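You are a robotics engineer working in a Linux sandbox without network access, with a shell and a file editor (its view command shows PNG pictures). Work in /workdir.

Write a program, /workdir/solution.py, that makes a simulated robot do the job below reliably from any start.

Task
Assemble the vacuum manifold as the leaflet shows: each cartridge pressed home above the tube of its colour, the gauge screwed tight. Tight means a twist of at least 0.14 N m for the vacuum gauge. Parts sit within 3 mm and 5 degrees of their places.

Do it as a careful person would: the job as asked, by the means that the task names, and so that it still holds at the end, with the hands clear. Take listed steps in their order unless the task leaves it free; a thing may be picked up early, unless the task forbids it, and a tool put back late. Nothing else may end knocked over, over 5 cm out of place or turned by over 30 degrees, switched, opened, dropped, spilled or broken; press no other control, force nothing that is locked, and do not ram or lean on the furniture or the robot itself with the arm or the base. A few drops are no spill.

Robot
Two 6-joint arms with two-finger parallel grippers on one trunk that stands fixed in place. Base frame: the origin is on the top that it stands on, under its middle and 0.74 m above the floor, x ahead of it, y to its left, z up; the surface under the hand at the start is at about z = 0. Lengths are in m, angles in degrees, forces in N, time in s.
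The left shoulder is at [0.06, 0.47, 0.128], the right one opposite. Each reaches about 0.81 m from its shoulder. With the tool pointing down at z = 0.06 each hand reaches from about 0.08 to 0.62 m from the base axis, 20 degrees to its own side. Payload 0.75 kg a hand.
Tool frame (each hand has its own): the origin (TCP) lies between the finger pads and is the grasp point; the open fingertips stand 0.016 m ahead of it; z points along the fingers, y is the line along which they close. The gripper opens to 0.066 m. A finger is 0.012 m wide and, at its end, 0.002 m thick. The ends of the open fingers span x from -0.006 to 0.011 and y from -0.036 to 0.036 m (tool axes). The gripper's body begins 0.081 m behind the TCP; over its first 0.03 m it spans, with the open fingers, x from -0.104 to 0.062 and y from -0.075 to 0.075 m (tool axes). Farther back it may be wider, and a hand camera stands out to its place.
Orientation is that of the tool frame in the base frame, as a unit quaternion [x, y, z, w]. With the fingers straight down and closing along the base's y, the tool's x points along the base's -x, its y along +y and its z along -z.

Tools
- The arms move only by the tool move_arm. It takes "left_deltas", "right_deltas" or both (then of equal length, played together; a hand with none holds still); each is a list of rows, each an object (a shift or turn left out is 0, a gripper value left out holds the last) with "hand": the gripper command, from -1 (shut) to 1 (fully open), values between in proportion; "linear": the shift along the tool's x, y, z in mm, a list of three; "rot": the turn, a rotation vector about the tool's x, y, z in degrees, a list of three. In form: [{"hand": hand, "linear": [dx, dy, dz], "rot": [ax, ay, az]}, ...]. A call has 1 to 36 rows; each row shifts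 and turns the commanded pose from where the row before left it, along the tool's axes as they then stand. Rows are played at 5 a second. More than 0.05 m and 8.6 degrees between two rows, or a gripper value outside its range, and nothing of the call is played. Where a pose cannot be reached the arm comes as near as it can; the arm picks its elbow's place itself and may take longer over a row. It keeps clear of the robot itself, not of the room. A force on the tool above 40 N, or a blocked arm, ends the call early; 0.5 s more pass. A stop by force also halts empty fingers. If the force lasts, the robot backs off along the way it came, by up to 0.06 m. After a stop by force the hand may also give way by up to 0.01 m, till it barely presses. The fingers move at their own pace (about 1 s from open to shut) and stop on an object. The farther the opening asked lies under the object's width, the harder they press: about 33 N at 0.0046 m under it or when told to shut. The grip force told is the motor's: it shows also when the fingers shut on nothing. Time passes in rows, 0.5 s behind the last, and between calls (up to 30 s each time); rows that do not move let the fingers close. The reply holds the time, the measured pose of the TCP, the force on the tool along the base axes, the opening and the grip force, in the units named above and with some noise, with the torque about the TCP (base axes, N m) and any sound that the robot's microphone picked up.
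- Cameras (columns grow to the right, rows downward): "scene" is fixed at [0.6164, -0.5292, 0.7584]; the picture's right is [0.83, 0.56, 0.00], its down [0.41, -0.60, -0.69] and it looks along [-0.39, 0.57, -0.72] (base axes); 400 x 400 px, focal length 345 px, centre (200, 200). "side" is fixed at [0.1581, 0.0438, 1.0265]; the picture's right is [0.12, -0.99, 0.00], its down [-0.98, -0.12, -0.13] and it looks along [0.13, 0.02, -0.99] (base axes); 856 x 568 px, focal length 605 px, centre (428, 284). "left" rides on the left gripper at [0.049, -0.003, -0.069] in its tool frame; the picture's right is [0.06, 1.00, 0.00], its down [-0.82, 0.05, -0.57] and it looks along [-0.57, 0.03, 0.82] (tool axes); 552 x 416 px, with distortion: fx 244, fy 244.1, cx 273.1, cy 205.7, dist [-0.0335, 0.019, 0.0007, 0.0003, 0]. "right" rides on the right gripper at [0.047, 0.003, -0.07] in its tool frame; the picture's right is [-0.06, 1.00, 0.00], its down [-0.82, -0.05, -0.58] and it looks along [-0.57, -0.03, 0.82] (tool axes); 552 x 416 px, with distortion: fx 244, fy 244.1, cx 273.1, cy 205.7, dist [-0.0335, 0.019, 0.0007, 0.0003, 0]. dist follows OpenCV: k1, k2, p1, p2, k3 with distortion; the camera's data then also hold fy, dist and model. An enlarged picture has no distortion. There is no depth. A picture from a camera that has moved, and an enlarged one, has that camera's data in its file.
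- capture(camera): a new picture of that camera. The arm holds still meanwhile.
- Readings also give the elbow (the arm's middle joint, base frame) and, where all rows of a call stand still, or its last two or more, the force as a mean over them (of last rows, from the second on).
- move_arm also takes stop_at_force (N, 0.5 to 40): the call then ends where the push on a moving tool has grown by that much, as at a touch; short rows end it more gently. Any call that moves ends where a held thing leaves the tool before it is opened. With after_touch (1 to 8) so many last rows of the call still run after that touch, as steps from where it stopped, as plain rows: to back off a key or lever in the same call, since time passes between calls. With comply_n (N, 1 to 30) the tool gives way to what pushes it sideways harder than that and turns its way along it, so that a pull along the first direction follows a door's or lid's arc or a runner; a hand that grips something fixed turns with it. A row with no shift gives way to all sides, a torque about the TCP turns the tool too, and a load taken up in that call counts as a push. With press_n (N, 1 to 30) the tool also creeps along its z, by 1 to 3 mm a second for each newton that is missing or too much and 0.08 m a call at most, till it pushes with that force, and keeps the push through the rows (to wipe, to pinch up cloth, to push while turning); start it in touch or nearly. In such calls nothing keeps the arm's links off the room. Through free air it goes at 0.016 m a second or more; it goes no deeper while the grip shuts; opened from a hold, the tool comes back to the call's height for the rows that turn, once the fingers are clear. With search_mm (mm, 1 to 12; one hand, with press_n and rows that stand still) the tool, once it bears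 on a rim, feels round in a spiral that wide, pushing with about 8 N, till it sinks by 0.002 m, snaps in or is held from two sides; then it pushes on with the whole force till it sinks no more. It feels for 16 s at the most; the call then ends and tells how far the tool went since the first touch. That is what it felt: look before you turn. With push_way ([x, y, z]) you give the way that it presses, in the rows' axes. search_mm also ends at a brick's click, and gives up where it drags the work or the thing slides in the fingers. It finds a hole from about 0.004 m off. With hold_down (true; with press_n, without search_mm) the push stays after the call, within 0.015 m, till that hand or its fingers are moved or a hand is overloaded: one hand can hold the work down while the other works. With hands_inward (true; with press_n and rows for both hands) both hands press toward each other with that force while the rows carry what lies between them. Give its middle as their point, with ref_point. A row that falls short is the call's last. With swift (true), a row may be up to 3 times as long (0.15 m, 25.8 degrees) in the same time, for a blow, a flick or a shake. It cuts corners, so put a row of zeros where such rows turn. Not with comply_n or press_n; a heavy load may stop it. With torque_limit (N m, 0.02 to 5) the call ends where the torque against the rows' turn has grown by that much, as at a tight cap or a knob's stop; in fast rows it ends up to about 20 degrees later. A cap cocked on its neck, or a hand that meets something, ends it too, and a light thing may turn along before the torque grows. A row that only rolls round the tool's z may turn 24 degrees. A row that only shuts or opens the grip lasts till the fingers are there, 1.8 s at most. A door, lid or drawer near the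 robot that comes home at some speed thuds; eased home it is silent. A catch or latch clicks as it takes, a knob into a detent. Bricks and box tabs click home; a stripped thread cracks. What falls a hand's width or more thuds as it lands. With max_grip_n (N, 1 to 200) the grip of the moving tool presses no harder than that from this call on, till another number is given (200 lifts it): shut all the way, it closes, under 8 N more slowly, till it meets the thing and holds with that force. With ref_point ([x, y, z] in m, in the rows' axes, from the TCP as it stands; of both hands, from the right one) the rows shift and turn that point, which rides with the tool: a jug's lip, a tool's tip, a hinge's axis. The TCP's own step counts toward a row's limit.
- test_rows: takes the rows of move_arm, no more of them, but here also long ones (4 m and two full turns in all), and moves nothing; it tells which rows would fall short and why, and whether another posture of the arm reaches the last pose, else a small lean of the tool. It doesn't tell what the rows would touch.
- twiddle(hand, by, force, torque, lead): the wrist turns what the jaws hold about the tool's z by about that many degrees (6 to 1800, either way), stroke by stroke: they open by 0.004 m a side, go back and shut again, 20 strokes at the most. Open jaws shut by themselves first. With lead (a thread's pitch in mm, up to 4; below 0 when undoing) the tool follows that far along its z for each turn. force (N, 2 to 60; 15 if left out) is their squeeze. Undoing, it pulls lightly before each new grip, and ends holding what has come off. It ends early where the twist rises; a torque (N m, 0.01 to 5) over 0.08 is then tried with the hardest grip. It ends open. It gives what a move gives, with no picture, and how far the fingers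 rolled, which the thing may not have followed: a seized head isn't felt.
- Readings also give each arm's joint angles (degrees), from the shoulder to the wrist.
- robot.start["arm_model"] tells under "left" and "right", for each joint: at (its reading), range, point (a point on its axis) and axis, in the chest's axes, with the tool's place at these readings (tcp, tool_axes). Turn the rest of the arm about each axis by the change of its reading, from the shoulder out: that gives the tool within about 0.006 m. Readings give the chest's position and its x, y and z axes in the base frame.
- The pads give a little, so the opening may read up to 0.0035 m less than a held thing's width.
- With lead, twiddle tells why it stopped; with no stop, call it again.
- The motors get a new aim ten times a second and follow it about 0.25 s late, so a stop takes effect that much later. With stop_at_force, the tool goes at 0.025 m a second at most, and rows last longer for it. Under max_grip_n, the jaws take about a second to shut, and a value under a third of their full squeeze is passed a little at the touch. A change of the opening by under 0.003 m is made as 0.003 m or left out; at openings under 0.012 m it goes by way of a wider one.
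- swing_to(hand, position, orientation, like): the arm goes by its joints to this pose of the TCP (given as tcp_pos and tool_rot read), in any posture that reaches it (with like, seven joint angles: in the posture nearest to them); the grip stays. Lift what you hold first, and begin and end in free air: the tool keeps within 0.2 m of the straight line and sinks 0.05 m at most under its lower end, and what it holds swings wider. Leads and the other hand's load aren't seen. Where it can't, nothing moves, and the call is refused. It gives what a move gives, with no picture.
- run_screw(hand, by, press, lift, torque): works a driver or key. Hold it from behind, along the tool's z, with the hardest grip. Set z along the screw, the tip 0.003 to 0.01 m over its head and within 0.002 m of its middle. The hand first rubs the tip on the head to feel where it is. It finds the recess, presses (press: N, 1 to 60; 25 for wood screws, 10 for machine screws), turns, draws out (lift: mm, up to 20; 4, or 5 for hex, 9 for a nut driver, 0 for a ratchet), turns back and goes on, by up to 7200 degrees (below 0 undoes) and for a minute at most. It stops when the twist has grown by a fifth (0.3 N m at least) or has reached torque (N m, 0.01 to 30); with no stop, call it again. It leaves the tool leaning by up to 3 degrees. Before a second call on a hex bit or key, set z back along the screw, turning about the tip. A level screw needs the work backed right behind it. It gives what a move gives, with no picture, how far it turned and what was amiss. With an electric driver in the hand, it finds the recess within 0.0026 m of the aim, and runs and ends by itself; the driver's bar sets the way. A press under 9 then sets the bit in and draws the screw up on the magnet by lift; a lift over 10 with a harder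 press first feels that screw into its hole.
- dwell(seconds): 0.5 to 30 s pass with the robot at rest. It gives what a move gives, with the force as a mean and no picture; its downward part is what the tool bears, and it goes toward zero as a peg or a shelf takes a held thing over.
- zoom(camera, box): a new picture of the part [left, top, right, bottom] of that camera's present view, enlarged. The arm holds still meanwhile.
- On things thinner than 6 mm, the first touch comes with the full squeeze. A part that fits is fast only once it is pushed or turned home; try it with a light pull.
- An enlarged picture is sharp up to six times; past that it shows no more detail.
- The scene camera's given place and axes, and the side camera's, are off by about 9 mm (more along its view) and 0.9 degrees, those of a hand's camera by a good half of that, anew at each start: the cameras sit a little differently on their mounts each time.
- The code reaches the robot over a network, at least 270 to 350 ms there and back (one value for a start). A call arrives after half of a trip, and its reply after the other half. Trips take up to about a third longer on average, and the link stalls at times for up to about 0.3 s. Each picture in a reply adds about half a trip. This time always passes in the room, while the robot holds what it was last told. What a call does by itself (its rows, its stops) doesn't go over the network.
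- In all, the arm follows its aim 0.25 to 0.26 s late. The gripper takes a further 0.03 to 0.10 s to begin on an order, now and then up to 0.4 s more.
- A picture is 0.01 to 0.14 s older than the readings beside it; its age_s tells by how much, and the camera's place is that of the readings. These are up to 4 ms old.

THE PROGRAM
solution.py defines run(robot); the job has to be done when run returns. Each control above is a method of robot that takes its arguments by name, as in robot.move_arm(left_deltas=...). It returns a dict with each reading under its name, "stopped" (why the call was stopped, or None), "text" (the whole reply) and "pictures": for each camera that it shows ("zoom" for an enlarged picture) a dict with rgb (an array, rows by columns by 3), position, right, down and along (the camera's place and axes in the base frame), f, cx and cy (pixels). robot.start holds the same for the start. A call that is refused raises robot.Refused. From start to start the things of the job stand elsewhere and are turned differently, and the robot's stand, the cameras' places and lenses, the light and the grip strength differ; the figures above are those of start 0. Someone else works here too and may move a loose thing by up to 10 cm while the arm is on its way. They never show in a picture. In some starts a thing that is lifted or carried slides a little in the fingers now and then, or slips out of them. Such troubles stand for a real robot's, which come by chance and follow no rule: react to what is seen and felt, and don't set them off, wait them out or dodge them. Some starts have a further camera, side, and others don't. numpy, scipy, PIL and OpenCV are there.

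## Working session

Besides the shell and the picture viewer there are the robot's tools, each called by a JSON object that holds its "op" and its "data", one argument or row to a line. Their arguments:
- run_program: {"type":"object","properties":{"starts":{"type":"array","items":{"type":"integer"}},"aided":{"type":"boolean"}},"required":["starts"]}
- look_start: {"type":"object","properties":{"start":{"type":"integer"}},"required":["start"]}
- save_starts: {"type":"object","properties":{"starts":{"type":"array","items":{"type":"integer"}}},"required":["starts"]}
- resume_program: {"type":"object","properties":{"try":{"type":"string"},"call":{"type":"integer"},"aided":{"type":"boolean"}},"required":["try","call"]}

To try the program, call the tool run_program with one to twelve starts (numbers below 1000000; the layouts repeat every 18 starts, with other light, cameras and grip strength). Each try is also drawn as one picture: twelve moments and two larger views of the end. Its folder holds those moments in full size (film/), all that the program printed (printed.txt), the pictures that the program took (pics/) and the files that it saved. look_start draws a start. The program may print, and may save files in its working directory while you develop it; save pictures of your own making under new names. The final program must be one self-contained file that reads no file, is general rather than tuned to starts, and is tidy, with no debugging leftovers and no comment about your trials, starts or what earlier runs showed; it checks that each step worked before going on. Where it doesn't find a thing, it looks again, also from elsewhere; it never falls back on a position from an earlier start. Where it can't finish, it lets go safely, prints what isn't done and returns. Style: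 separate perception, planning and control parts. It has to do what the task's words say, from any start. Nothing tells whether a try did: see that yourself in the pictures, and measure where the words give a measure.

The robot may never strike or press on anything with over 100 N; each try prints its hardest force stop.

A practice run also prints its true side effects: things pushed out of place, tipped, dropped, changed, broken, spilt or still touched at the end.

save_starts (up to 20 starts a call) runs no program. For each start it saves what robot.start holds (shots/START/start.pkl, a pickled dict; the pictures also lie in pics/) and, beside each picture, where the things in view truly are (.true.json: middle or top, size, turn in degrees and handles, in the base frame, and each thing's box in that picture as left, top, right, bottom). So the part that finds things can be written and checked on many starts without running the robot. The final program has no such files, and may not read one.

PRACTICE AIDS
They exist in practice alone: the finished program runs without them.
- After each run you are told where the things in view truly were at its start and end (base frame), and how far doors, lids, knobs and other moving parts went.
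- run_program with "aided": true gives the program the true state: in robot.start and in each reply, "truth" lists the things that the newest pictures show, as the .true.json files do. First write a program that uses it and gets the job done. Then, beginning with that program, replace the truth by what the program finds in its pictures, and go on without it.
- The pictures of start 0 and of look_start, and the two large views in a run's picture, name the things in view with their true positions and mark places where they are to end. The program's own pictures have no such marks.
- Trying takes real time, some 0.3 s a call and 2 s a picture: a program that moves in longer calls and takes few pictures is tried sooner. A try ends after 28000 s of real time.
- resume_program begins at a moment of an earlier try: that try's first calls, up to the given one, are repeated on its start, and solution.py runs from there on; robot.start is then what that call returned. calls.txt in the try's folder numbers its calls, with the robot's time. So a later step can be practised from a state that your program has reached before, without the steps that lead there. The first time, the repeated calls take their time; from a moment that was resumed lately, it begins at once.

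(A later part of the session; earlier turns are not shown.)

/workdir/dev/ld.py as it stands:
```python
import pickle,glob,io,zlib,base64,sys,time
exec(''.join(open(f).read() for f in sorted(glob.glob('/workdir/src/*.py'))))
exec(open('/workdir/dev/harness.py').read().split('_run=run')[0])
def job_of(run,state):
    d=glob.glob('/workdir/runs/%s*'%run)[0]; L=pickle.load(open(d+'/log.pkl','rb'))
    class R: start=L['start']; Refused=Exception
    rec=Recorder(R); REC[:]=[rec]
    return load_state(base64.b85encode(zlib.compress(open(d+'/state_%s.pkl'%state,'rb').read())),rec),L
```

```bash
cd /workdir; ls; ls dev; wc -l src/*; cat dev/f1.py; cat dev/ed.py; cat dev/build.py
```

```text
dev
pics
runs
shots
solution.py
src
src_bak_021
src_bak_024
src_bak_026
start0
build.py
calib0.pkl
calib1.pkl
calib_main.py
calib_main2.py
colours.pkl
common.py
dist.py
drops.py
ed.py
exp_c.py
exp_fr.py
exp_g.py
exp_g2.py
exp_g3.py
exp_stiff.py
f1.py
faces.py
finger.pkl
fit0.py
harness.py
held.pkl
held.py
held2.py
held3.py
held4.py
j1.py
j2.py
j3.py
j4.py
j5.py
j6.py
lay.py
layouts.py
ld.py
m.py
main_a.py
main_survey.py
mc.py
mc2.py
mc_cart.pkl
mc_lid.pkl
mc_rack.pkl
moves.pkl
n.sh
oor.py
oor2.py
p1.py
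p2.py
r1.py
r2.py
replay.py
s2.py
shots.py
sightings.pkl
st1.py
sum.py
t1.py
t10.py
t11.py
t12.py
t13.py
t14.py
t15.py
t16.py
t17.py
t18.py
t2.py
t3.py
t4.py
t5.py
t6.py
t7.py
t8.py
t9.py
tankviews.pkl
u1.py
u10.py
u11.py
u12.py
u13.py
u14.py
u2.py
u3.py
u4.py
u5.py
u6.py
u7.py
u8.py
u9.py
v1.py
v10.py
v11.py
v2.py
v3.py
v4.py
v5.py
v6.py
v7.py
v8.py
v9.py
w1.py
w2.py
x_self.py
   176 src/a_geometry.py
   220 src/b_shapes.py
   291 src/c_vision.py
   275 src/d_world.py
   245 src/e_eyes.py
   122 src/f_planning.py
   282 src/g_transfers.py
   185 src/h_control.py
   116 src/i_scout.py
   298 src/j_handling.py
   172 src/k_job.py
  2382 total
exec(open('/workdir/dev/ld.py').read())
exec('def load_log'+open('/workdir/dev/replay.py').read().split('def load_log')[1].split('def true_poses')[0])
overlay=lambda:PENDING.clear()
cases=[('031_start19','lid','gauge',250),('031_start25','rack','red tube',125),('031_start26','red_tube','yellow tube',142),('031_start27','lid','gauge',303),('031_start28','rack','red tube',104),('029_start4','lid','gauge',262)]
for run,state,name,n0 in [cases[int(a)] for a in sys.argv[1:]]:
    job,L=job_of(run,state); L=load_log('/workdir/runs/'+run); th=next(t for t in job.world.things if t.name==name); eyes=job.scout.eyes; QUIET[0]=True
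    last=[e for e in L['notes'] if e[0]=='shot' and e[1]<n0][-1][4][name]; hp=[c for _,_,c in L['log'][:n0] if 'right_tcp_pos' in c][-1]['right_tcp_pos']
    if run.startswith('031'): last=shifted(last,np.r_[hp[:2]-last[:2,3],0])
    f=Fake(L); eyes.robot=f; out=[]
    for i,nm,kw,r,p in [x for x in pics_of(L) if x[0]>=n0 and x[1]=='capture'][:5]:
        prev=[c for _,_,c in L['log'][:i] if 'right_tcp_pos' in c][-1]
        for h in job.world.hands: h.read(tool_pose(prev,h.name)); h.gap=prev[h.name+'_finger_gap']; h.wobbles=()
        th.parent=th.placement=None; th.last_pose=last
        f.next=r; t=time.time(); shot=eyes.shoot(job.world.hands[kw['camera']=='right']); eyes.track_all(shot,[o for o in job.world.things if o.parent is None])
        tr=[x for _,_,c in L['log'][n0:] for x in c.get('truth') or [] if all(w in x['name'] for w in name.split())][0]
        ok=job.scout.recognise(shot,th,[s[th] for s in (job.stand_sites,job.sites) if th in s])
        out.append('%d %s %.0fs'%(i+1,'%s tilt %.0f q%.2f'%((apply(th.pose(),th.middle)-tr['centre'])/MM,np.arccos(th.pose()[2,2])/DEG,job.world.sightings[-1].quality) if ok else '-',time.time()-t))
    print(run,name,'tilt',tr['tilt'],'|',' | '.join(out),flush=True)
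def sub(f,a,b):
    import glob
    p=glob.glob('/workdir/src/%s*.py'%f)[0] if len(f)==1 else '/workdir/'+f
    s=open(p).read(); assert s.count(a)==1,(f,a,s.count(a)); open(p,'w').write(s.replace(a,b))
def rep(f,start,end,b):
    """replace from `start` up to (not including) `end` (None: the end of the file)"""
    import glob
    p=glob.glob('/workdir/src/%s*.py'%f)[0] if len(f)==1 else '/workdir/'+f
    s=open(p).read(); assert s.count(start)==1,(f,start,s.count(start)); i=s.index(start); j=len(s) if end is None else s.index(end,i+1)
    open(p,'w').write(s[:i]+b+s[j:])
import glob,sys,zlib,base64
src=''.join(open(f).read() for f in sorted(glob.glob('/workdir/src/*.py')))
def part(m):
    if m.endswith('.pkl'): return 'STATE=%r\n'%base64.b85encode(zlib.compress(open(m,'rb').read()))
    if '=' in m: return m+'\n'
    return open('/workdir/dev/'+m+'.py').read()
open('/workdir/solution.py','w').write(src+''.join('\n\n'+part(m) for m in sys.argv[1:]))
```

```bash
cd /workdir; cat src/a_geometry.py src/b_shapes.py
```

```text
import contextlib
import functools
import itertools
import operator

import cv2
import numpy as np
from scipy.linalg import cho_factor, cho_solve, eigvalsh
from scipy.spatial.distance import cdist
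from scipy.spatial.transform import Rotation

MM = 1e-3
DEG = np.pi / 180
EX, EY, EZ = np.eye(3)


class Trouble(Exception):
    """A step did not go as planned."""


# =============================================================================
# Geometry: rigid poses are 4 x 4 matrices, lengths are in m, angles in radians
# =============================================================================

def unit(v):
    v = np.asarray(v, float)
    return v / np.maximum(np.linalg.norm(v, axis=-1, keepdims=True), 1e-12)


def wrap(angle):
    return (angle + np.pi) % (2 * np.pi) - np.pi


def crossing(v):
    """The matrix that takes the cross product with v."""
    return np.array([[0, -v[2], v[1]], [v[2], 0, -v[0]], [-v[1], v[0], 0]])


def rotation(vector):
    return cv2.Rodrigues(np.asarray(vector, float))[0]


def rotation_vector(matrix):
    return Rotation.from_matrix(matrix).as_rotvec()


def pose(position=(0, 0, 0), axes=None):
    T = np.eye(4)
    T[:3, 3] = position
    if axes is not None:
        T[:3, :3] = axes
    return T


def turn(vector):
    return pose(axes=rotation(vector))


def flat_pose(x, y, yaw, z=0.0):
    return pose((x, y, z), rotation(EZ * yaw))


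def yaw_of(T):
    return np.arctan2(T[1, 0], T[0, 0])


def inverse(T):
    return pose(-T[:3, :3].T @ T[:3, 3], T[:3, :3].T)


def apply(T, points):
    return np.asarray(points, float) @ T[:3, :3].T + T[:3, 3]


def shifted(T, shift):
    """T moved by a vector that is given in the outer frame."""
    return pose(T[:3, 3] + shift, T[:3, :3])


def step(twist):
    """The pose of a small step: three shifts and a rotation vector."""
    return pose(twist[:3], rotation(twist[3:]))


def twist_of(T):
    return np.r_[T[:3, 3], rotation_vector(T[:3, :3])]


def between(A, B, share):
    """The pose that lies the given share of the way from A to B."""
    return A @ step(twist_of(inverse(A) @ B) * share)


def apart(A, B):
    """Distance and angle between two poses."""
    d = twist_of(inverse(A) @ B)
    return np.linalg.norm(d[:3]), np.linalg.norm(d[3:])


def angle_between(a, b):
    return np.arccos(np.clip(unit(a) @ unit(b), -1, 1))


def aligning(a, b):
    """The smallest rotation that takes direction a to direction b."""
    return rotation(unit(np.cross(a, b)) * angle_between(a, b))


def tool_down(position, yaw, lean=0.0):
    """A tool pose with the fingers down and the tool's x at this yaw. A lean lowers the camera's side."""
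    return pose(position, rotation(EZ * yaw) @ np.diag([1, -1, -1]) @ rotation(-EY * lean))


class Kinematics:
    """One arm: a waist, a shoulder and an elbow, then a wrist whose three axes meet."""

    JOINTS = [0, 1, 3, 4, 5, 6]

    def __init__(self, model, chest):
        pick = lambda key: np.array(model[key], float)[self.JOINTS]
        at, axes, points = pick("at") * DEG, unit(pick("axis")), pick("point") + chest
        self.limits = pick("range") * DEG
        self.signs = np.where([1, 0, 0, 1, 0, 1], np.sign(axes[0, 2]), 1.0)
        self.shoulder = points[1]
        upper = points[2] - points[1]
        self.upper = np.linalg.norm(upper)
        outward = np.cross(axes[1], EZ)
        self.crook = np.arctan2(upper @ outward, upper[2]) - at[1]
        self.fore = np.linalg.norm(points[4] - points[2])
        self.hand = np.linalg.norm(np.array(model["tcp"]) + chest - points[4])

    def chain(self, q):
        """The tool's pose, and each joint's axis and a point on it."""
        R, axes, frames = np.eye(3), [], []
        for axis, sign, angle in zip((EZ, EY, EY, EZ, EY, EZ), self.signs, q):
            axes.append(R @ axis * sign)
            R = R @ rotation(axis * sign * angle)
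            frames.append(R)
        elbow = self.shoulder + frames[1] @ [np.sin(self.crook), 0, np.cos(self.crook)] * self.upper
        wrist = elbow + frames[2][:, 2] * self.fore
        points = np.array([self.shoulder, self.shoulder, elbow, wrist, wrist, wrist])
        return pose(wrist + R[:, 2] * self.hand, R), np.array(axes), points

    def forward(self, q):
        return self.chain(q)[0]

    def jacobian(self, q):
        """The TCP's shift and turn (base axes) for each joint's turn."""
        T, axes, points = self.chain(q)
        return np.hstack([np.cross(axes, T[:3, 3] - points), axes]).T

    def gravity(self, q):
        """The torque that the arm's own weight puts on each joint, in N m."""
        T, axes, points = self.chain(q)
        masses = ((points[1:3].mean(0), 0.8, 2), (points[2:4].mean(0), 0.7, 3), (apply(T, (-0.01, 0, -0.12)), 0.8, 6))
        levers = axes[:, 0] * -points[:, 1] + axes[:, 1] * points[:, 0]
        return sum(-9.81 * mass * (axes[:, 0] * c[1] - axes[:, 1] * c[0] + levers) * (np.arange(6) < borne_by)
                   for c, mass, borne_by in masses)

    def solve(self, T):
        """The joint angles for this pose with the elbow up and the wrist bent forwards, or None."""
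        reach = T[:3, 3] - T[:3, 2] * self.hand - self.shoulder
        span = np.linalg.norm(reach)
        if not abs(self.upper - self.fore) + 0.02 < span < self.upper + self.fore:
            return None
        corner = lambda a, b, c: np.arccos((a * a + b * b - c * c) / (2 * a * b))
        waist = np.arctan2(reach[1], reach[0])
        upper = np.arctan2(np.hypot(*reach[:2]), reach[2]) - corner(self.upper, span, self.fore)
        fore = upper + np.pi - corner(self.upper, self.fore, span)
        W = (rotation(EZ * waist) @ rotation(EY * fore)).T @ T[:3, :3]
        wrist = np.arctan2(W[1, 2], W[0, 2]), np.arccos(min(W[2, 2], 1)), np.arctan2(W[2, 1], -W[2, 0])
        return np.array([waist, upper - self.crook, fore - upper + self.crook, *wrist]) * self.signs

    def room(self, q):
        """How far the joints are from the nearest end of their range."""
        return min((q - self.limits[:, 0]).min(), (self.limits[:, 1] - q).min())


# =============================================================================
# Shapes: the things of the job as boxes and round rods (sizes in mm, z up from the foot)
# =============================================================================

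# PALE is white that may be shaded, ANY may have any colour, VAGUE has no edge to go by, and GLASS hides nothing.
TABLE, WHITE, PALE, GREY, BLACK, DARK, WOOD, BRASS, RED, YELLOW, BLUE, ANY, VAGUE, GLASS = range(14)


class Solids:
    """Boxes and round rods, each with a frame at its middle, half sizes and a colour."""

    def __init__(self, frames, halves, rounds, colours):
        self.frames, self.halves, self.rounds, self.colours = frames, halves, rounds, colours

    def fields(self):
        return self.frames, self.halves, self.rounds, self.colours

    def __len__(self):
        return len(self.frames)

    def __add__(self, other):
        return Solids(*(np.concatenate(pair) for pair in zip(self.fields(), other.fields())))

    def __getitem__(self, chosen):
        return Solids(*(field[chosen] for field in self.fields()))

    def placed(self, T):
        return Solids(T @ self.frames, self.halves, self.rounds, self.colours)

    def painted(self, colour):
        return Solids(self.frames, self.halves, self.rounds, np.full(len(self), colour))

    def corners(self):
        signs = np.array(list(itertools.product((-1, 1), repeat=3)))
        return np.vstack([apply(T, signs * half) for T, half in zip(self.frames, self.halves)])

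    def surface(self):
        """Points along the edges, to stand for the solids where room is checked."""
        points = self.edges(EX, 0.012)[0]
        return points[np.unique((points / 0.008).round(), axis=0, return_index=True)[1]]

    def local(self, points):
        return (points[None] - self.frames[:, None, :3, 3]) @ self.frames[:, :3, :3]

    def distances(self, points):
        """The signed distance of each point from the nearest solid."""
        p = np.abs(self.local(points))
        p[self.rounds, :, 0] = np.hypot(p[self.rounds, :, 0], p[self.rounds, :, 1])
        p[self.rounds, :, 1] = -1
        x, y, z = (p - self.halves[:, None]).transpose(2, 0, 1)
        outside = np.sqrt(np.maximum(x, 0) ** 2 + np.maximum(y, 0) ** 2 + np.maximum(z, 0) ** 2)
        return (outside + np.minimum(np.maximum(np.maximum(x, y), z), 0)).min(0)

    def cast(self, eye, targets):
        """For rays from the eye to the targets: the share of the way to the first hit, the solid
        that is hit, and the normal there (zero on a rod's round side)."""
        o = self.local(eye[None])
        d = (targets - eye)[None] @ self.frames[:, :3, :3] + 1e-12
        middle, half = -o / d, np.abs(self.halves[:, None] / d)
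        near, far = middle - half, middle + half
        r = self.rounds
        a, b = (d[r, :, :2] ** 2).sum(2), (d[r, :, :2] * o[r, :, :2]).sum(2)
        square = b * b - a * ((o[r, :, :2] ** 2).sum(2) - self.halves[r, :1] ** 2)
        root = np.where(square > 0, np.sqrt(np.abs(square)), -a)
        near[r, :, 0] = near[r, :, 1] = (-b - root) / a
        far[r, :, 0] = far[r, :, 1] = (-b + root) / a
        enter = np.maximum(np.maximum(near[..., 0], near[..., 1]), near[..., 2])
        leave = np.minimum(np.minimum(far[..., 0], far[..., 1]), far[..., 2])
        enter[(enter >= leave) | (enter <= 0)] = np.inf
        index, rays = enter.argmin(0), np.arange(len(targets))
        axis = near[index, rays].argmax(1)
        normal = -np.sign(d[index, rays, axis])[:, None] * self.frames[index, :3, axis]
        return enter[index, rays], index, normal * ~(r[index] & (axis < 2))[:, None]

    def edges(self, eye, spacing):
        """Points along all edges and along the rods' outlines as seen from the eye, with tangents."""
        found = []
        for T, half, is_round in zip(self.frames, self.halves, self.rounds):
            if is_round:
                count = max(14, int(2 * np.pi * half[0] / spacing))
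                angles = np.arange(count) * 2 * np.pi / count
                ring = np.column_stack([np.cos(angles), np.sin(angles), np.zeros(count)])
                ends = (1, -1) if half[2] > 0.1 * MM else (1,)
                pieces = [(ring * half[0] + EZ * half[2] * s, np.cross(EZ, ring)) for s in ends]
                x, y, _ = apply(inverse(T), eye)
                spread = np.arccos(min(1, half[0] / max(np.hypot(x, y), 1e-9)))
                for angle in np.arctan2(y, x) + np.array([spread, -spread]):
                    side = half[0] * np.array([np.cos(angle), np.sin(angle), 0])
                    pieces.append(segment(side - EZ * half[2], side + EZ * half[2], spacing))
            else:
                pieces = []
                for axis, s, t in itertools.product(range(3), (1, -1), (1, -1)):
                    end = half * np.roll([1, s, t], axis)
                    pieces.append(segment(end * np.roll([-1, 1, 1], axis), end, spacing))
            found += [(apply(T, points), tangents @ T[:3, :3].T) for points, tangents in pieces]
        return np.vstack([p for p, _ in found]), np.vstack([t for _, t in found])


def segment(a, b, spacing):
    count = int(np.linalg.norm(b - a) / spacing + 0.3)
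    shares = (np.arange(count)[:, None] + 0.5) / max(count, 1)
    return a + (b - a) * shares, np.tile(unit(b - a), (count, 1))


def box(x, y, z, colour, is_round=False):
    """x, y and z are (from, to), or a half size about zero."""
    ends = np.array([(-s, s) if np.isscalar(s) else s for s in (x, y, z)], float) * MM
    return Solids(pose(ends.mean(1))[None], np.diff(ends).T / 2, np.array([is_round]), np.array([colour]))


def rod(x, y, radius, z, colour):
    return box((x - radius, x + radius), (y - radius, y + radius), z, colour, True)


def disc(x, y, radius, z, colour=ANY):
    """A round mark on a top face, such as the mouth of a hole."""
    return rod(x, y, radius, (z - 0.02, z + 0.02), colour)


def joined(parts):
    return functools.reduce(operator.add, parts)


PLACES = {RED: -68, YELLOW: -34, BLUE: 0}
STAND_SLOTS = [(-80, -30), (-30, -30), (20, -30)]
SOCKET_X = 70

TABLE_AREA = np.array([[-0.04, -0.60], [0.76, 0.60]])
TABLE_TOP = box(*TABLE_AREA.T / MM, (-30, 0), TABLE)
POLE = rod(0, 0, 55, (0, 40), DARK) + rod(0, 0, 22, (40, 1000), DARK)
TANK = joined([
    box(108, 42, (0.5, 5.5), BLACK),
    box(100, (23.5, 29), (6, 106), GLASS), box(100, (-29, -23.5), (6, 106), GLASS),
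    box((94.5, 100), 29, (6, 106), GLASS), box((-100, -94.5), 29, (6, 106), GLASS),
    (rod(0, 0, 9, (100, 108), BRASS) + rod(0, 0, 4.2, (108, 129.5), BRASS)).placed(
        pose((0, 0, 40 * MM), rotation(EY * 90 * DEG)))])
RACK = joined([
    box(92.5, 21.5, (42, 46), GREY), box(92.5, 21.5, (0, 5), GREY), box(87, 21.45, (5, 5.05), ANY),
    box((-85, 18), 16.5, (5, 13), ANY), box((87, 92.5), 21.5, (5, 42), GREY), box((-92.5, -87), 21.5, (5, 42), GREY),
    box((22.3, 51.7), 4, (46, 83), GREY), *(disc(x, 0, 8.7, 46) for x in PLACES.values())])
LID = joined([
    box(100, 29, (8, 18), WHITE), box(93.5, 22.5, (0, 8), ANY),
    rod(SOCKET_X, 0, 9.3, (18, 32), BRASS), disc(SOCKET_X, 0, 6.1, 32),
    *(rod(x, 0, 7.1, (18, 30.8), BLACK) for x in PLACES.values())])
STAND = joined([box(110, 55, (0, 32), WOOD), *(disc(x, -y, 8.3, 32) for x, y in STAND_SLOTS)])
GAUGE = joined([rod(0, 0, 21, (19, 38), BLACK), disc(0, 0, 19.3, 38, WHITE), rod(0, 0, 5, (0, 19), BRASS)])
LEAFLET = joined([
    (box(210.5, (0, 0.1), (4, 303), WHITE) + box(210, (0.1, 40), (25, 240), GLASS)).placed(
        pose((0, -97.5 * MM, 0), rotation(EX * -28.8 * DEG))),
    box(210, (-92, 90), (0, 8), GLASS),
    box(200, (0, 1), (0, 265), ANY).placed(pose((0, 96 * MM, 0), rotation(EX * 10 * DEG)))])


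def tube_shape(colour):
    return joined([rod(0, 0, 8.15, (3.5, 43.5), WHITE), rod(0, 0, 8.15, (43.5, 74.5), colour),
                   rod(0, 0, 8.15, (74.5, 75), WHITE), disc(0, 0, 6.76, 75), rod(0, 0, 6, (0, 3.5), VAGUE)])


def cartridge_shape(colour):
    return joined([rod(0, 0, 1.9, (0, 7.8), WHITE), rod(0, 0, 7.75, (7.8, 10.3), VAGUE),
                   rod(0, 0, 7.75, (10.3, 34.5), WHITE), rod(0, 0, 7.75, (34.5, 66.7), colour),
                   rod(0, 0, 7.75, (66.7, 68.8), WHITE), rod(0, 0, 10.6, (68.8, 71), WHITE), disc(0, 0, 6.25, 71)])


# The hand in its tool frame. A finger tapers to its tip; the pad's middle lies a little off the TCP.

PAD_X, TIP_Z, FULL_GAP = 3.4 * MM, 16 * MM, 66 * MM
PAD = np.array([PAD_X, 0, TIP_Z - 5 * MM])


def finger_section(back, gap):
    """A finger's extent in x and y, and its z, this far behind the tip."""
    return ((-1.45 * MM - 0.273 * back, 8.5 * MM + 0.218 * back),
            (gap / 2 + 0.052 * back, gap / 2 + 0.85 * MM + 0.385 * back), TIP_Z - back)


def finger_hulls(gap, margin):
    """The corners of convex bodies that hold the fingers."""
    grow = np.array([-margin, margin])
    blade = [(x, y, z + margin) for xs, ys, z in (finger_section(back, gap) for back in (0, 0.06))
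             for x in xs + grow for y in ys + grow]
    root = box((-24, 32), (gap / MM / 2 + 2, gap / MM / 2 + 30), (-64, -42), DARK).corners()
    return [np.array(body) * [1, side, 1] for body in (blade, root) for side in (1, -1)]


def spheres(points, radius):
    return np.column_stack([points, np.full(len(points), radius)])


def row_of_spheres(a, b, radius, count):
    return spheres(np.linspace(a, b, count), radius)


HAND_BODY = MM * np.vstack([
    row_of_spheres((-10, -66, -90), (-10, 66, -90), 22, 7), row_of_spheres((20, -66, -90), (20, 66, -90), 22, 7),
    row_of_spheres((53, 0, -83), (30, 0, -100), 22, 2), row_of_spheres((0, 0, -125), (0, 0, -165), 48, 2),
    row_of_spheres((-88, -10, -116), (-88, 10, -116), 40, 2), row_of_spheres((-50, 0, -125), (-50, 0, -125), 30, 1)])


@functools.lru_cache(64)
def hand_spheres(gap):
    """Spheres (x, y, z, radius) that stand for the hand: bare points on the blades, then its body."""
    blade = [(x, y, z, 0) for back in np.array([0, 5, 10, 16, 22, 28, 35, 42, 50]) * MM
             for xs, ys, z in [finger_section(back, gap)] for x in np.linspace(*xs, 3) for y in ys]
    root = row_of_spheres((-14 * MM, gap / 2 + 0.016, -0.054), (20 * MM, gap / 2 + 0.016, -0.054), 0.018, 3)
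    finger = np.vstack([blade, root])
    return np.vstack([finger, finger * [1, -1, 1, 1], HAND_BODY])


def arm_spheres(joints):
    """Spheres that stand for an arm's foot and links, given a point on each joint."""
    shoulder, elbow, wrist = joints[1:4]
    return np.vstack([spheres([shoulder - 0.05 * EZ], 0.1), row_of_spheres(shoulder, elbow, 0.045, 6),
                      row_of_spheres(elbow, wrist, 0.045, 7)])


def placed_spheres(T, balls):
    return np.column_stack([apply(T, balls[:, :3]), balls[:, 3]])
```

```bash
cd /workdir; cat src/c_vision.py
```

```text
# =============================================================================
# Perception, part 1: finding a shape's pose in one picture
# =============================================================================

# How each colour looks in sun, light and shade: middle and spread of its redness, blueness and
# log brightness, all against the table's colour.
LOOKS = [
    (TABLE, (0.00, 0.00, 0.03), (0.030, 0.040, 0.35)), (TABLE, (0.05, -0.025, 0.38), (0.035, 0.045, 0.28)),
    (TABLE, (-0.03, -0.06, -0.35), (0.035, 0.080, 0.30)),
    (WHITE, (0.105, 0.075, 0.60), (0.04, 0.05, 0.35)), (WHITE, (0.15, 0.08, 0.85), (0.04, 0.07, 0.30)),
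    (WHITE, (0.085, 0.03, 0.15), (0.035, 0.06, 0.35)),
    (PALE, (0.11, 0.06, 0.50), (0.06, 0.07, 0.50)), (PALE, (0.09, -0.01, -0.25), (0.06, 0.11, 0.60)),
    (GREY, (0.11, 0.075, 0.22), (0.035, 0.045, 0.40)), (GREY, (0.15, 0.05, 0.55), (0.035, 0.06, 0.35)),
    (GREY, (0.11, 0.03, -0.20), (0.035, 0.05, 0.30)),
    (BLACK, (0.06, 0.01, -0.78), (0.07, 0.10, 0.45)), (BLACK, (0.08, -0.25, -1.60), (0.18, 0.40, 0.60)),
    (DARK, (0.00, -0.20, -2.00), (0.50, 0.80, 1.00)),
    (WOOD, (0.215, -0.13, 0.18), (0.06, 0.11, 0.45)), (WOOD, (0.24, -0.40, -0.30), (0.08, 0.25, 0.40)),
    (BRASS, (0.16, -0.14, 0.25), (0.06, 0.13, 0.50)), (BRASS, (0.19, -0.50, -0.30), (0.10, 0.35, 0.60)),
    (RED, (0.55, -0.05, -0.10), (0.20, 0.20, 0.60)), (RED, (0.58, -0.50, -0.65), (0.22, 0.35, 0.60)),
    (RED, (0.55, -0.47, -1.10), (0.20, 0.25, 0.45)),
    (YELLOW, (0.18, -0.35, 0.25), (0.05, 0.22, 0.40)), (YELLOW, (0.22, -0.70, -0.10), (0.08, 0.28, 0.60)),
    (YELLOW, (0.17, -0.78, -0.65), (0.06, 0.20, 0.45)),
    (BLUE, (-0.15, 0.32, -0.10), (0.20, 0.12, 0.55)), (BLUE, (-0.35, 0.35, -0.70), (0.35, 0.15, 0.70)),
    (BLUE, (-0.35, 0.28, -1.15), (0.35, 0.15, 0.45))]


def colour_features(rgb, table_rgb):
    red, green, blue = np.moveaxis(rgb / table_rgb, -1, 0) + np.float32(0.04)
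    return np.stack([(red - green) / (red + green), (blue - green) / (blue + green),
                     np.log((red + green + blue) / 3)], -1)


class View:
    """A picture, its lens, and how much each pixel looks like each colour."""

    def __init__(self, picture):
        self.rgb = picture["rgb"]
        self.size = np.array(self.rgb.shape[1::-1])
        self.focal = picture["f"]
        self.centre = np.array([picture["cx"], picture["cy"]]) - 0.5
        self.distortion = np.array(picture.get("dist", np.zeros(5)), float)
        self.soft = cv2.GaussianBlur(self.rgb.astype(np.float32), (0, 0), 0.7)
        self.tones = np.sqrt(self.soft / 255)
        self.clear = np.ones(self.rgb.shape[:2], np.uint8)
        self.likeness = None

    def project(self, points):
        x, y = np.moveaxis(np.clip(points[..., :2] / np.maximum(points[..., 2:], 1e-3), -3, 3), -1, 0)
        k1, k2, p1, p2, _ = self.distortion
        r2 = x * x + y * y
        scale = 1 + r2 * (k1 + k2 * r2) + 2 * (p1 * y + p2 * x)
        return np.stack([x * scale + p2 * r2, y * scale + p1 * r2], -1) * self.focal + self.centre

    def rays(self, pixels):
        flat = cv2.undistortPoints(((pixels - self.centre) / self.focal)[None], np.eye(3), self.distortion)
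        return np.column_stack([flat.reshape(-1, 2), np.ones(len(pixels))])

    def cover(self, corners):
        """Leaves out the pixels that a convex body hides."""
        corners = corners[corners[:, 2] > 0.004]
        if len(corners) > 2:
            cv2.fillConvexPoly(self.clear, cv2.convexHull(self.project(corners).round().astype(np.int32)), 0)

    def cover_spheres(self, balls):
        balls = balls[balls[:, 2] > 2 * balls[:, 3]]
        for (_, _, depth, radius), pixel in zip(balls, self.project(balls[:, :3])):
            cv2.circle(self.clear, pixel.astype(int).tolist(), int(self.focal * radius / depth) + 1, 0, -1)

    def nearest(self, pixels):
        return tuple(np.clip(pixels[..., i] + 0.5, 0, self.size[i] - 1).astype(int) for i in (1, 0))

    def shows(self, pixels):
        inside = ((pixels > 2) & (pixels < self.size - 3)).all(-1)
        return inside & (self.clear[self.nearest(pixels)] > 0)

    def classify(self, table_rgb):
        features = np.moveaxis(colour_features(self.soft, np.float32(table_rgb)), -1, 0).copy()
        self.likeness = np.zeros((ANY + 1, *self.clear.shape), np.float32)
        for colour, middle, spread in LOOKS:
            far = sum(((feature - m) / s) ** 2 for feature, m, s in zip(features, middle, spread)) / 1.5
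            self.likeness[colour] = np.maximum(self.likeness[colour], 1 / (1 + far * far * far))

    def like(self, colours, pixels):
        return self.likeness[(colours, *self.nearest(pixels))]


class Outline:
    """Points on a shape's visible edges, with the way across each edge and the colours on its two sides."""

    def __init__(self, points, across, behind, ahead):
        self.points, self.across, self.behind, self.ahead = points, across, behind, ahead

    def __len__(self):
        return len(self.points)

    def __getitem__(self, chosen):
        return Outline(self.points[chosen], self.across[chosen], self.behind[chosen], self.ahead[chosen])


def outline_of(shape, others, eye, up, pixel_angle):
    """The outline of a shape among other solids, all in the shape's frame. Steep flat faces are
    lit too unevenly to be told by colour, so their edges count only beside a better face."""
    shape = shape[shape.colours != GLASS]
    scene = shape + others[others.colours != GLASS]
    distance = np.linalg.norm(shape.frames[0, :3, 3] - eye)
    spacing = max(5 * pixel_angle * distance, shape.halves.max() / 30, 1.5 * MM)
    points, tangents = shape.edges(eye, spacing)
    rays = points - eye
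    ranges = np.linalg.norm(rays, axis=1)
    across = np.cross(rays, tangents) / ranges[:, None]
    seen = ((1 - scene.cast(eye, points)[0]) * ranges < 0.6 * MM) & (np.linalg.norm(across, axis=1) > 0.2)
    points, across, ranges = points[seen], unit(across[seen]), ranges[seen]
    shaded = scene.rounds & (scene.colours == WHITE) & (scene.frames[:, :3, 2] @ up > 0.7)
    colours, looks, telling = [], [], np.zeros(len(points), bool)
    for side in (-1, 1):
        reach, index, normal = scene.cast(eye, points + side * across * (pixel_angle * ranges)[:, None])
        steep = normal.any(1) & (normal @ up < 0.3) & ~np.isin(scene.colours[index], (BLACK, VAGUE))
        colours.append(np.where(steep | np.isinf(reach), ANY, scene.colours[index]))
        looks.append(np.where(shaded[index] & (colours[-1] == WHITE), PALE, colours[-1]))
        telling |= (index < len(shape)) & (colours[-1] != ANY)
    return Outline(points, across, *looks)[telling & (colours[0] != colours[1]) & (np.maximum(*colours) < VAGUE)]


def finger_outline(gap, eye):
    """The three edges that frame each fingertip, as the hand's own camera sees them."""
    def corner(back, i, j):
        xs, ys, z = finger_section(back * MM, gap)
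        return np.array([xs[i], ys[j], z])

    pieces = [segment(corner(*a), corner(*b), spacing * MM) for a, b, spacing in (
        ((3, 1, 1), (33, 1, 1), 2.3), ((0, 1, 0), (0, 0, 0), 1.4), ((4, 0, 0), (40, 0, 0), 2.7))]
    sides = np.array([[1, 1, 1], [1, -1, 1]])
    points, tangents = (np.vstack([piece[k] * side for side in sides for piece in pieces]) for k in (0, 1))
    core = np.column_stack([0 * points[:, 0], np.sign(points[:, 1]) * (gap / 2 + 4 * MM), 0 * points[:, 0]])
    across = unit(np.cross(points - eye, tangents))
    across *= np.sign((across * (points - core)).sum(1, keepdims=True))
    return Outline(points, across, np.full(len(points), DARK), np.full(len(points), ANY))


def in_picture(view, outline, T):
    """The outline's pixels, the way across its edges there, and how a twist of the shape moves them that way."""
    P = apply(T, outline.points)
    pixels = view.project(P)
    plane = outline.across @ T[:3, :3].T
    lean = np.linalg.norm(plane[:, :2], axis=1, keepdims=True)
    gain = view.focal / (np.maximum(P[:, 2:], 1e-3) * lean)
    return pixels, plane[:, :2] / lean, gain * np.hstack([outline.across, np.cross(outline.points, outline.across)])


def agreement(view, outline, pixels, across, width):
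    """From -1 to 1 for each point: whether the colours change across it as they should."""
    behind, ahead = pixels - across * width, pixels + across * width
    change = (view.like(outline.behind, behind) - view.like(outline.behind, ahead)
              + view.like(outline.ahead, ahead) - view.like(outline.ahead, behind))
    return change / (1 + ((outline.behind != ANY) & (outline.ahead != ANY))) * view.shows(pixels)


def align_roughly(view, outline, T, covariance, rng):
    """The twist that best lays the outline on the picture's colours, by sampling ever more narrowly."""
    outline = outline[rng.permutation(len(outline))[:160]]
    _, across, moves = in_picture(view, outline, T)
    mean, weight = np.zeros(6), np.linalg.inv(covariance)
    covariance = covariance * 2.25
    widest = max(2.0, 3 * MM * view.focal / np.linalg.norm(T[:3, 3]))
    for _ in range(6):
        blur = np.sqrt(((moves @ covariance) * moves).sum(1).mean())
        twists = np.vstack([mean, rng.multivariate_normal(mean, covariance, 400, method="cholesky")])
        moved = outline.points @ Rotation.from_rotvec(twists[:, 3:]).as_matrix().transpose(0, 2, 1)
        pixels = view.project(apply(T, moved + twists[:, None, :3]))
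        score = agreement(view, outline, pixels, across, np.clip(blur, 1.5, widest)).mean(1)
        best = twists[np.argsort(0.002 * ((twists @ weight) * twists).sum(1) - score)[:25]]
        mean, covariance = best.mean(0), 0.85 * np.cov(best.T) + 0.15 * covariance
    return mean


def find_edges(view, outline, pixels, across, reach, leniency=0.15):
    """How far across from each pixel the fitting edge lies, and how sure that is (0 to 1).
    The leniency is what an edge still counts for with a wrong colour beside it."""
    steps = np.arange(-int(2 * reach) - 3, int(2 * reach) + 4) / 2
    track = pixels[:, None] + steps[:, None] * across[:, None]
    tones = cv2.remap(view.tones, track.astype(np.float32), None, cv2.INTER_CUBIC, borderMode=cv2.BORDER_REPLICATE)
    slope = np.linalg.norm(tones[:, 2:] - tones[:, :-2], axis=2)
    before, middle, after = slope[:, :-2], slope[:, 1:-1], slope[:, 2:]
    track, steps = track[:, 2:-2], steps[2:-2]
    score = np.minimum(middle / 0.03, 1) ** 2 * (middle >= before) * (middle > after) * view.shows(track)
    rank = score * np.sqrt(middle) * np.exp(-0.7 * (steps / reach) ** 2)
    for colours, side in ((outline.behind, -1), (outline.ahead, 1)):
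        like = [view.like(colours[:, None], track + side * width * across[:, None]) for width in (1.5, 3)]
        wrong = np.where(colours[:, None] == ANY, 0, 1 - np.maximum(*like))
        score, rank = score * (1 - (1 - leniency) * wrong), rank * (1 - 0.85 * wrong)
    chosen = np.arange(len(pixels)), rank.argmax(1)
    a, b, c = before[chosen], middle[chosen], after[chosen]
    return steps[chosen[1]] + 0.25 * np.clip((a - c) / (a - 2 * b + c - 1e-9), -2, 2), score[chosen]


class Fit:
    """A shape's pose in the camera's frame, with what the picture alone says about it. Its range is
    told by its apparent size; `ranging` is the twist that comes with each metre of error in that size."""

    def __init__(self, T, points, information, pull, quality):
        self.T, self.information, self.pull, self.quality, self.count = T, information, pull, quality, len(points)
        sight = points.mean(0) - inverse(T)[:3, 3]
        self.ranging = np.r_[sight / np.linalg.norm(np.cross(points - points.mean(0), unit(sight)), axis=1).mean(), 0, 0, 0]


def fit_shape(view, outline_from, guess, covariance, rng, leniency=0.15):
    """Fits a pose to the picture's edges, starting from a guess with this covariance.
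    outline_from(T) gives the outline at a pose. None if too little of the shape is in view."""
    def in_view(T):
        outline = outline_from(T)
        return outline[view.shows(view.project(apply(T, outline.points)))]

    outline = in_view(guess)
    if len(outline) < 16:
        return None
    T = guess @ step(align_roughly(view, outline, guess, covariance, rng))
    outline = in_view(T)
    if len(outline) < 16:
        return None
    grain = max(1.0, 0.3 * MM * view.focal / np.median(apply(T, outline.points)[:, 2]))
    prior = np.linalg.inv(covariance)
    for reach in (3.5, 2.5, 2.0, 2.0):
        pixels, across, moves = in_picture(view, outline, T)
        offsets, sureness = find_edges(view, outline, pixels, across, reach * grain, leniency)
        away, twist = twist_of(inverse(guess) @ T), np.zeros(6)
        for _ in range(3):
            misses = (offsets - moves @ twist) / grain
            weights = sureness / (1 + (misses / (0.35 * reach)) ** 2) * min(1, 40 / len(outline)) / (0.6 * grain) ** 2
            information, pull = (moves.T * weights) @ moves, (moves.T * weights) @ offsets
            twist = np.linalg.solve(information + prior, pull - prior @ away)
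        T = T @ step(twist)
    matched = sureness * np.exp(-(misses / 1.3) ** 2)
    weakest = eigvalsh((across.T * matched) @ across + np.eye(2), across.T @ across + np.eye(2))[0]
    quality = (matched.mean() + weakest) / 2
    return Fit(T, outline.points, information, pull - information @ twist, quality)


def scan(view, camera, shape, rest, middle, radius, yaws, keep, seen_from):
    """Likely poses of a shape that lies as in `rest`, anywhere within the radius of the middle and turned by
    any of the yaws. The shape's edges, as seen from the given direction, are slid over flattened maps."""
    cell, storey, shape = 3 * MM, 8 * MM, shape.placed(rest)
    extent = shape.halves.max()
    width = np.clip(extent / 20, 3 * MM, 8 * MM)
    margin = int((np.linalg.norm(shape.corners()[:, :2], axis=1).max() + width + 2 * storey) / cell)
    low, high = np.maximum(middle - radius, TABLE_AREA[0]), np.minimum(middle + radius, TABLE_AREA[1])
    count = np.maximum((high - low) / cell, 1).astype(int)
    grid = low + cell * (np.stack(np.mgrid[:count[0] + 2 * margin, :count[1] + 2 * margin], -1) - margin)

    @functools.cache
    def pixels_at(level):
        points = np.dstack([grid, np.full(grid.shape[:2], level * storey)])
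        pixels = view.project(apply(inverse(camera), points))
        return view.nearest(pixels), view.shows(pixels)

    @functools.cache
    def flattened(colour, level):
        where, shown = pixels_at(level)
        return np.where(shown, view.likeness[colour][where], np.float32(0.5))

    @functools.cache
    def marks_from(*direction):
        """Spots on the maps, each with its level and a colour that should or should not show there."""
        eye = 5 * np.array(direction) + (0.01, 0.01, 0)
        outline = outline_of(shape, box(500, 500, (-30, 0), TABLE), eye, EZ, 1e-4)
        outline = outline[np.linspace(0, len(outline) - 1, 70).astype(int)]
        marks = [(point + side * way * width * across, colour, way)
                 for point, across, *colours in zip(outline.points, outline.across, outline.behind, outline.ahead)
                 for side, colour in zip((-1, 1), colours) if colour not in (ANY, TABLE) for way in (1, -1)]
        spots, colours, ways = map(np.array, zip(*marks))
        levels = np.round(spots[:, 2] / storey).astype(int)
        return spots + np.outer(levels * storey - spots[:, 2], eye / max(eye[2], 2)), levels, colours, ways

    scores = np.zeros((len(yaws), *count), np.float32)
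    for score, yaw in zip(scores, yaws):
        spots, *marks = marks_from(*(seen_from @ rotation(EZ * yaw)).round(2))
        cells = np.round(spots @ rotation(EZ * yaw).T[:, :2] / cell).astype(int) + margin
        for (i, j), level, colour, way in zip(cells, *marks):
            patch = flattened(colour, level)[i:i + count[0], j:j + count[1]]
            (np.add if way > 0 else np.subtract)(score, patch, out=score)
        score /= len(spots)
    found = []
    for _ in range(keep):
        k, i, j = np.unravel_index(scores.argmax(), scores.shape)
        if scores[k, i, j] < 0.08:
            break
        found.append(flat_pose(*(low + cell * np.array([i, j])), yaws[k]) @ rest)
        near = int(0.6 * extent / cell) + 3
        scores[np.abs(wrap(yaws - yaws[k])) < 40 * DEG, max(i - near, 0):i + near, max(j - near, 0):j + near] = 0
    return found
```

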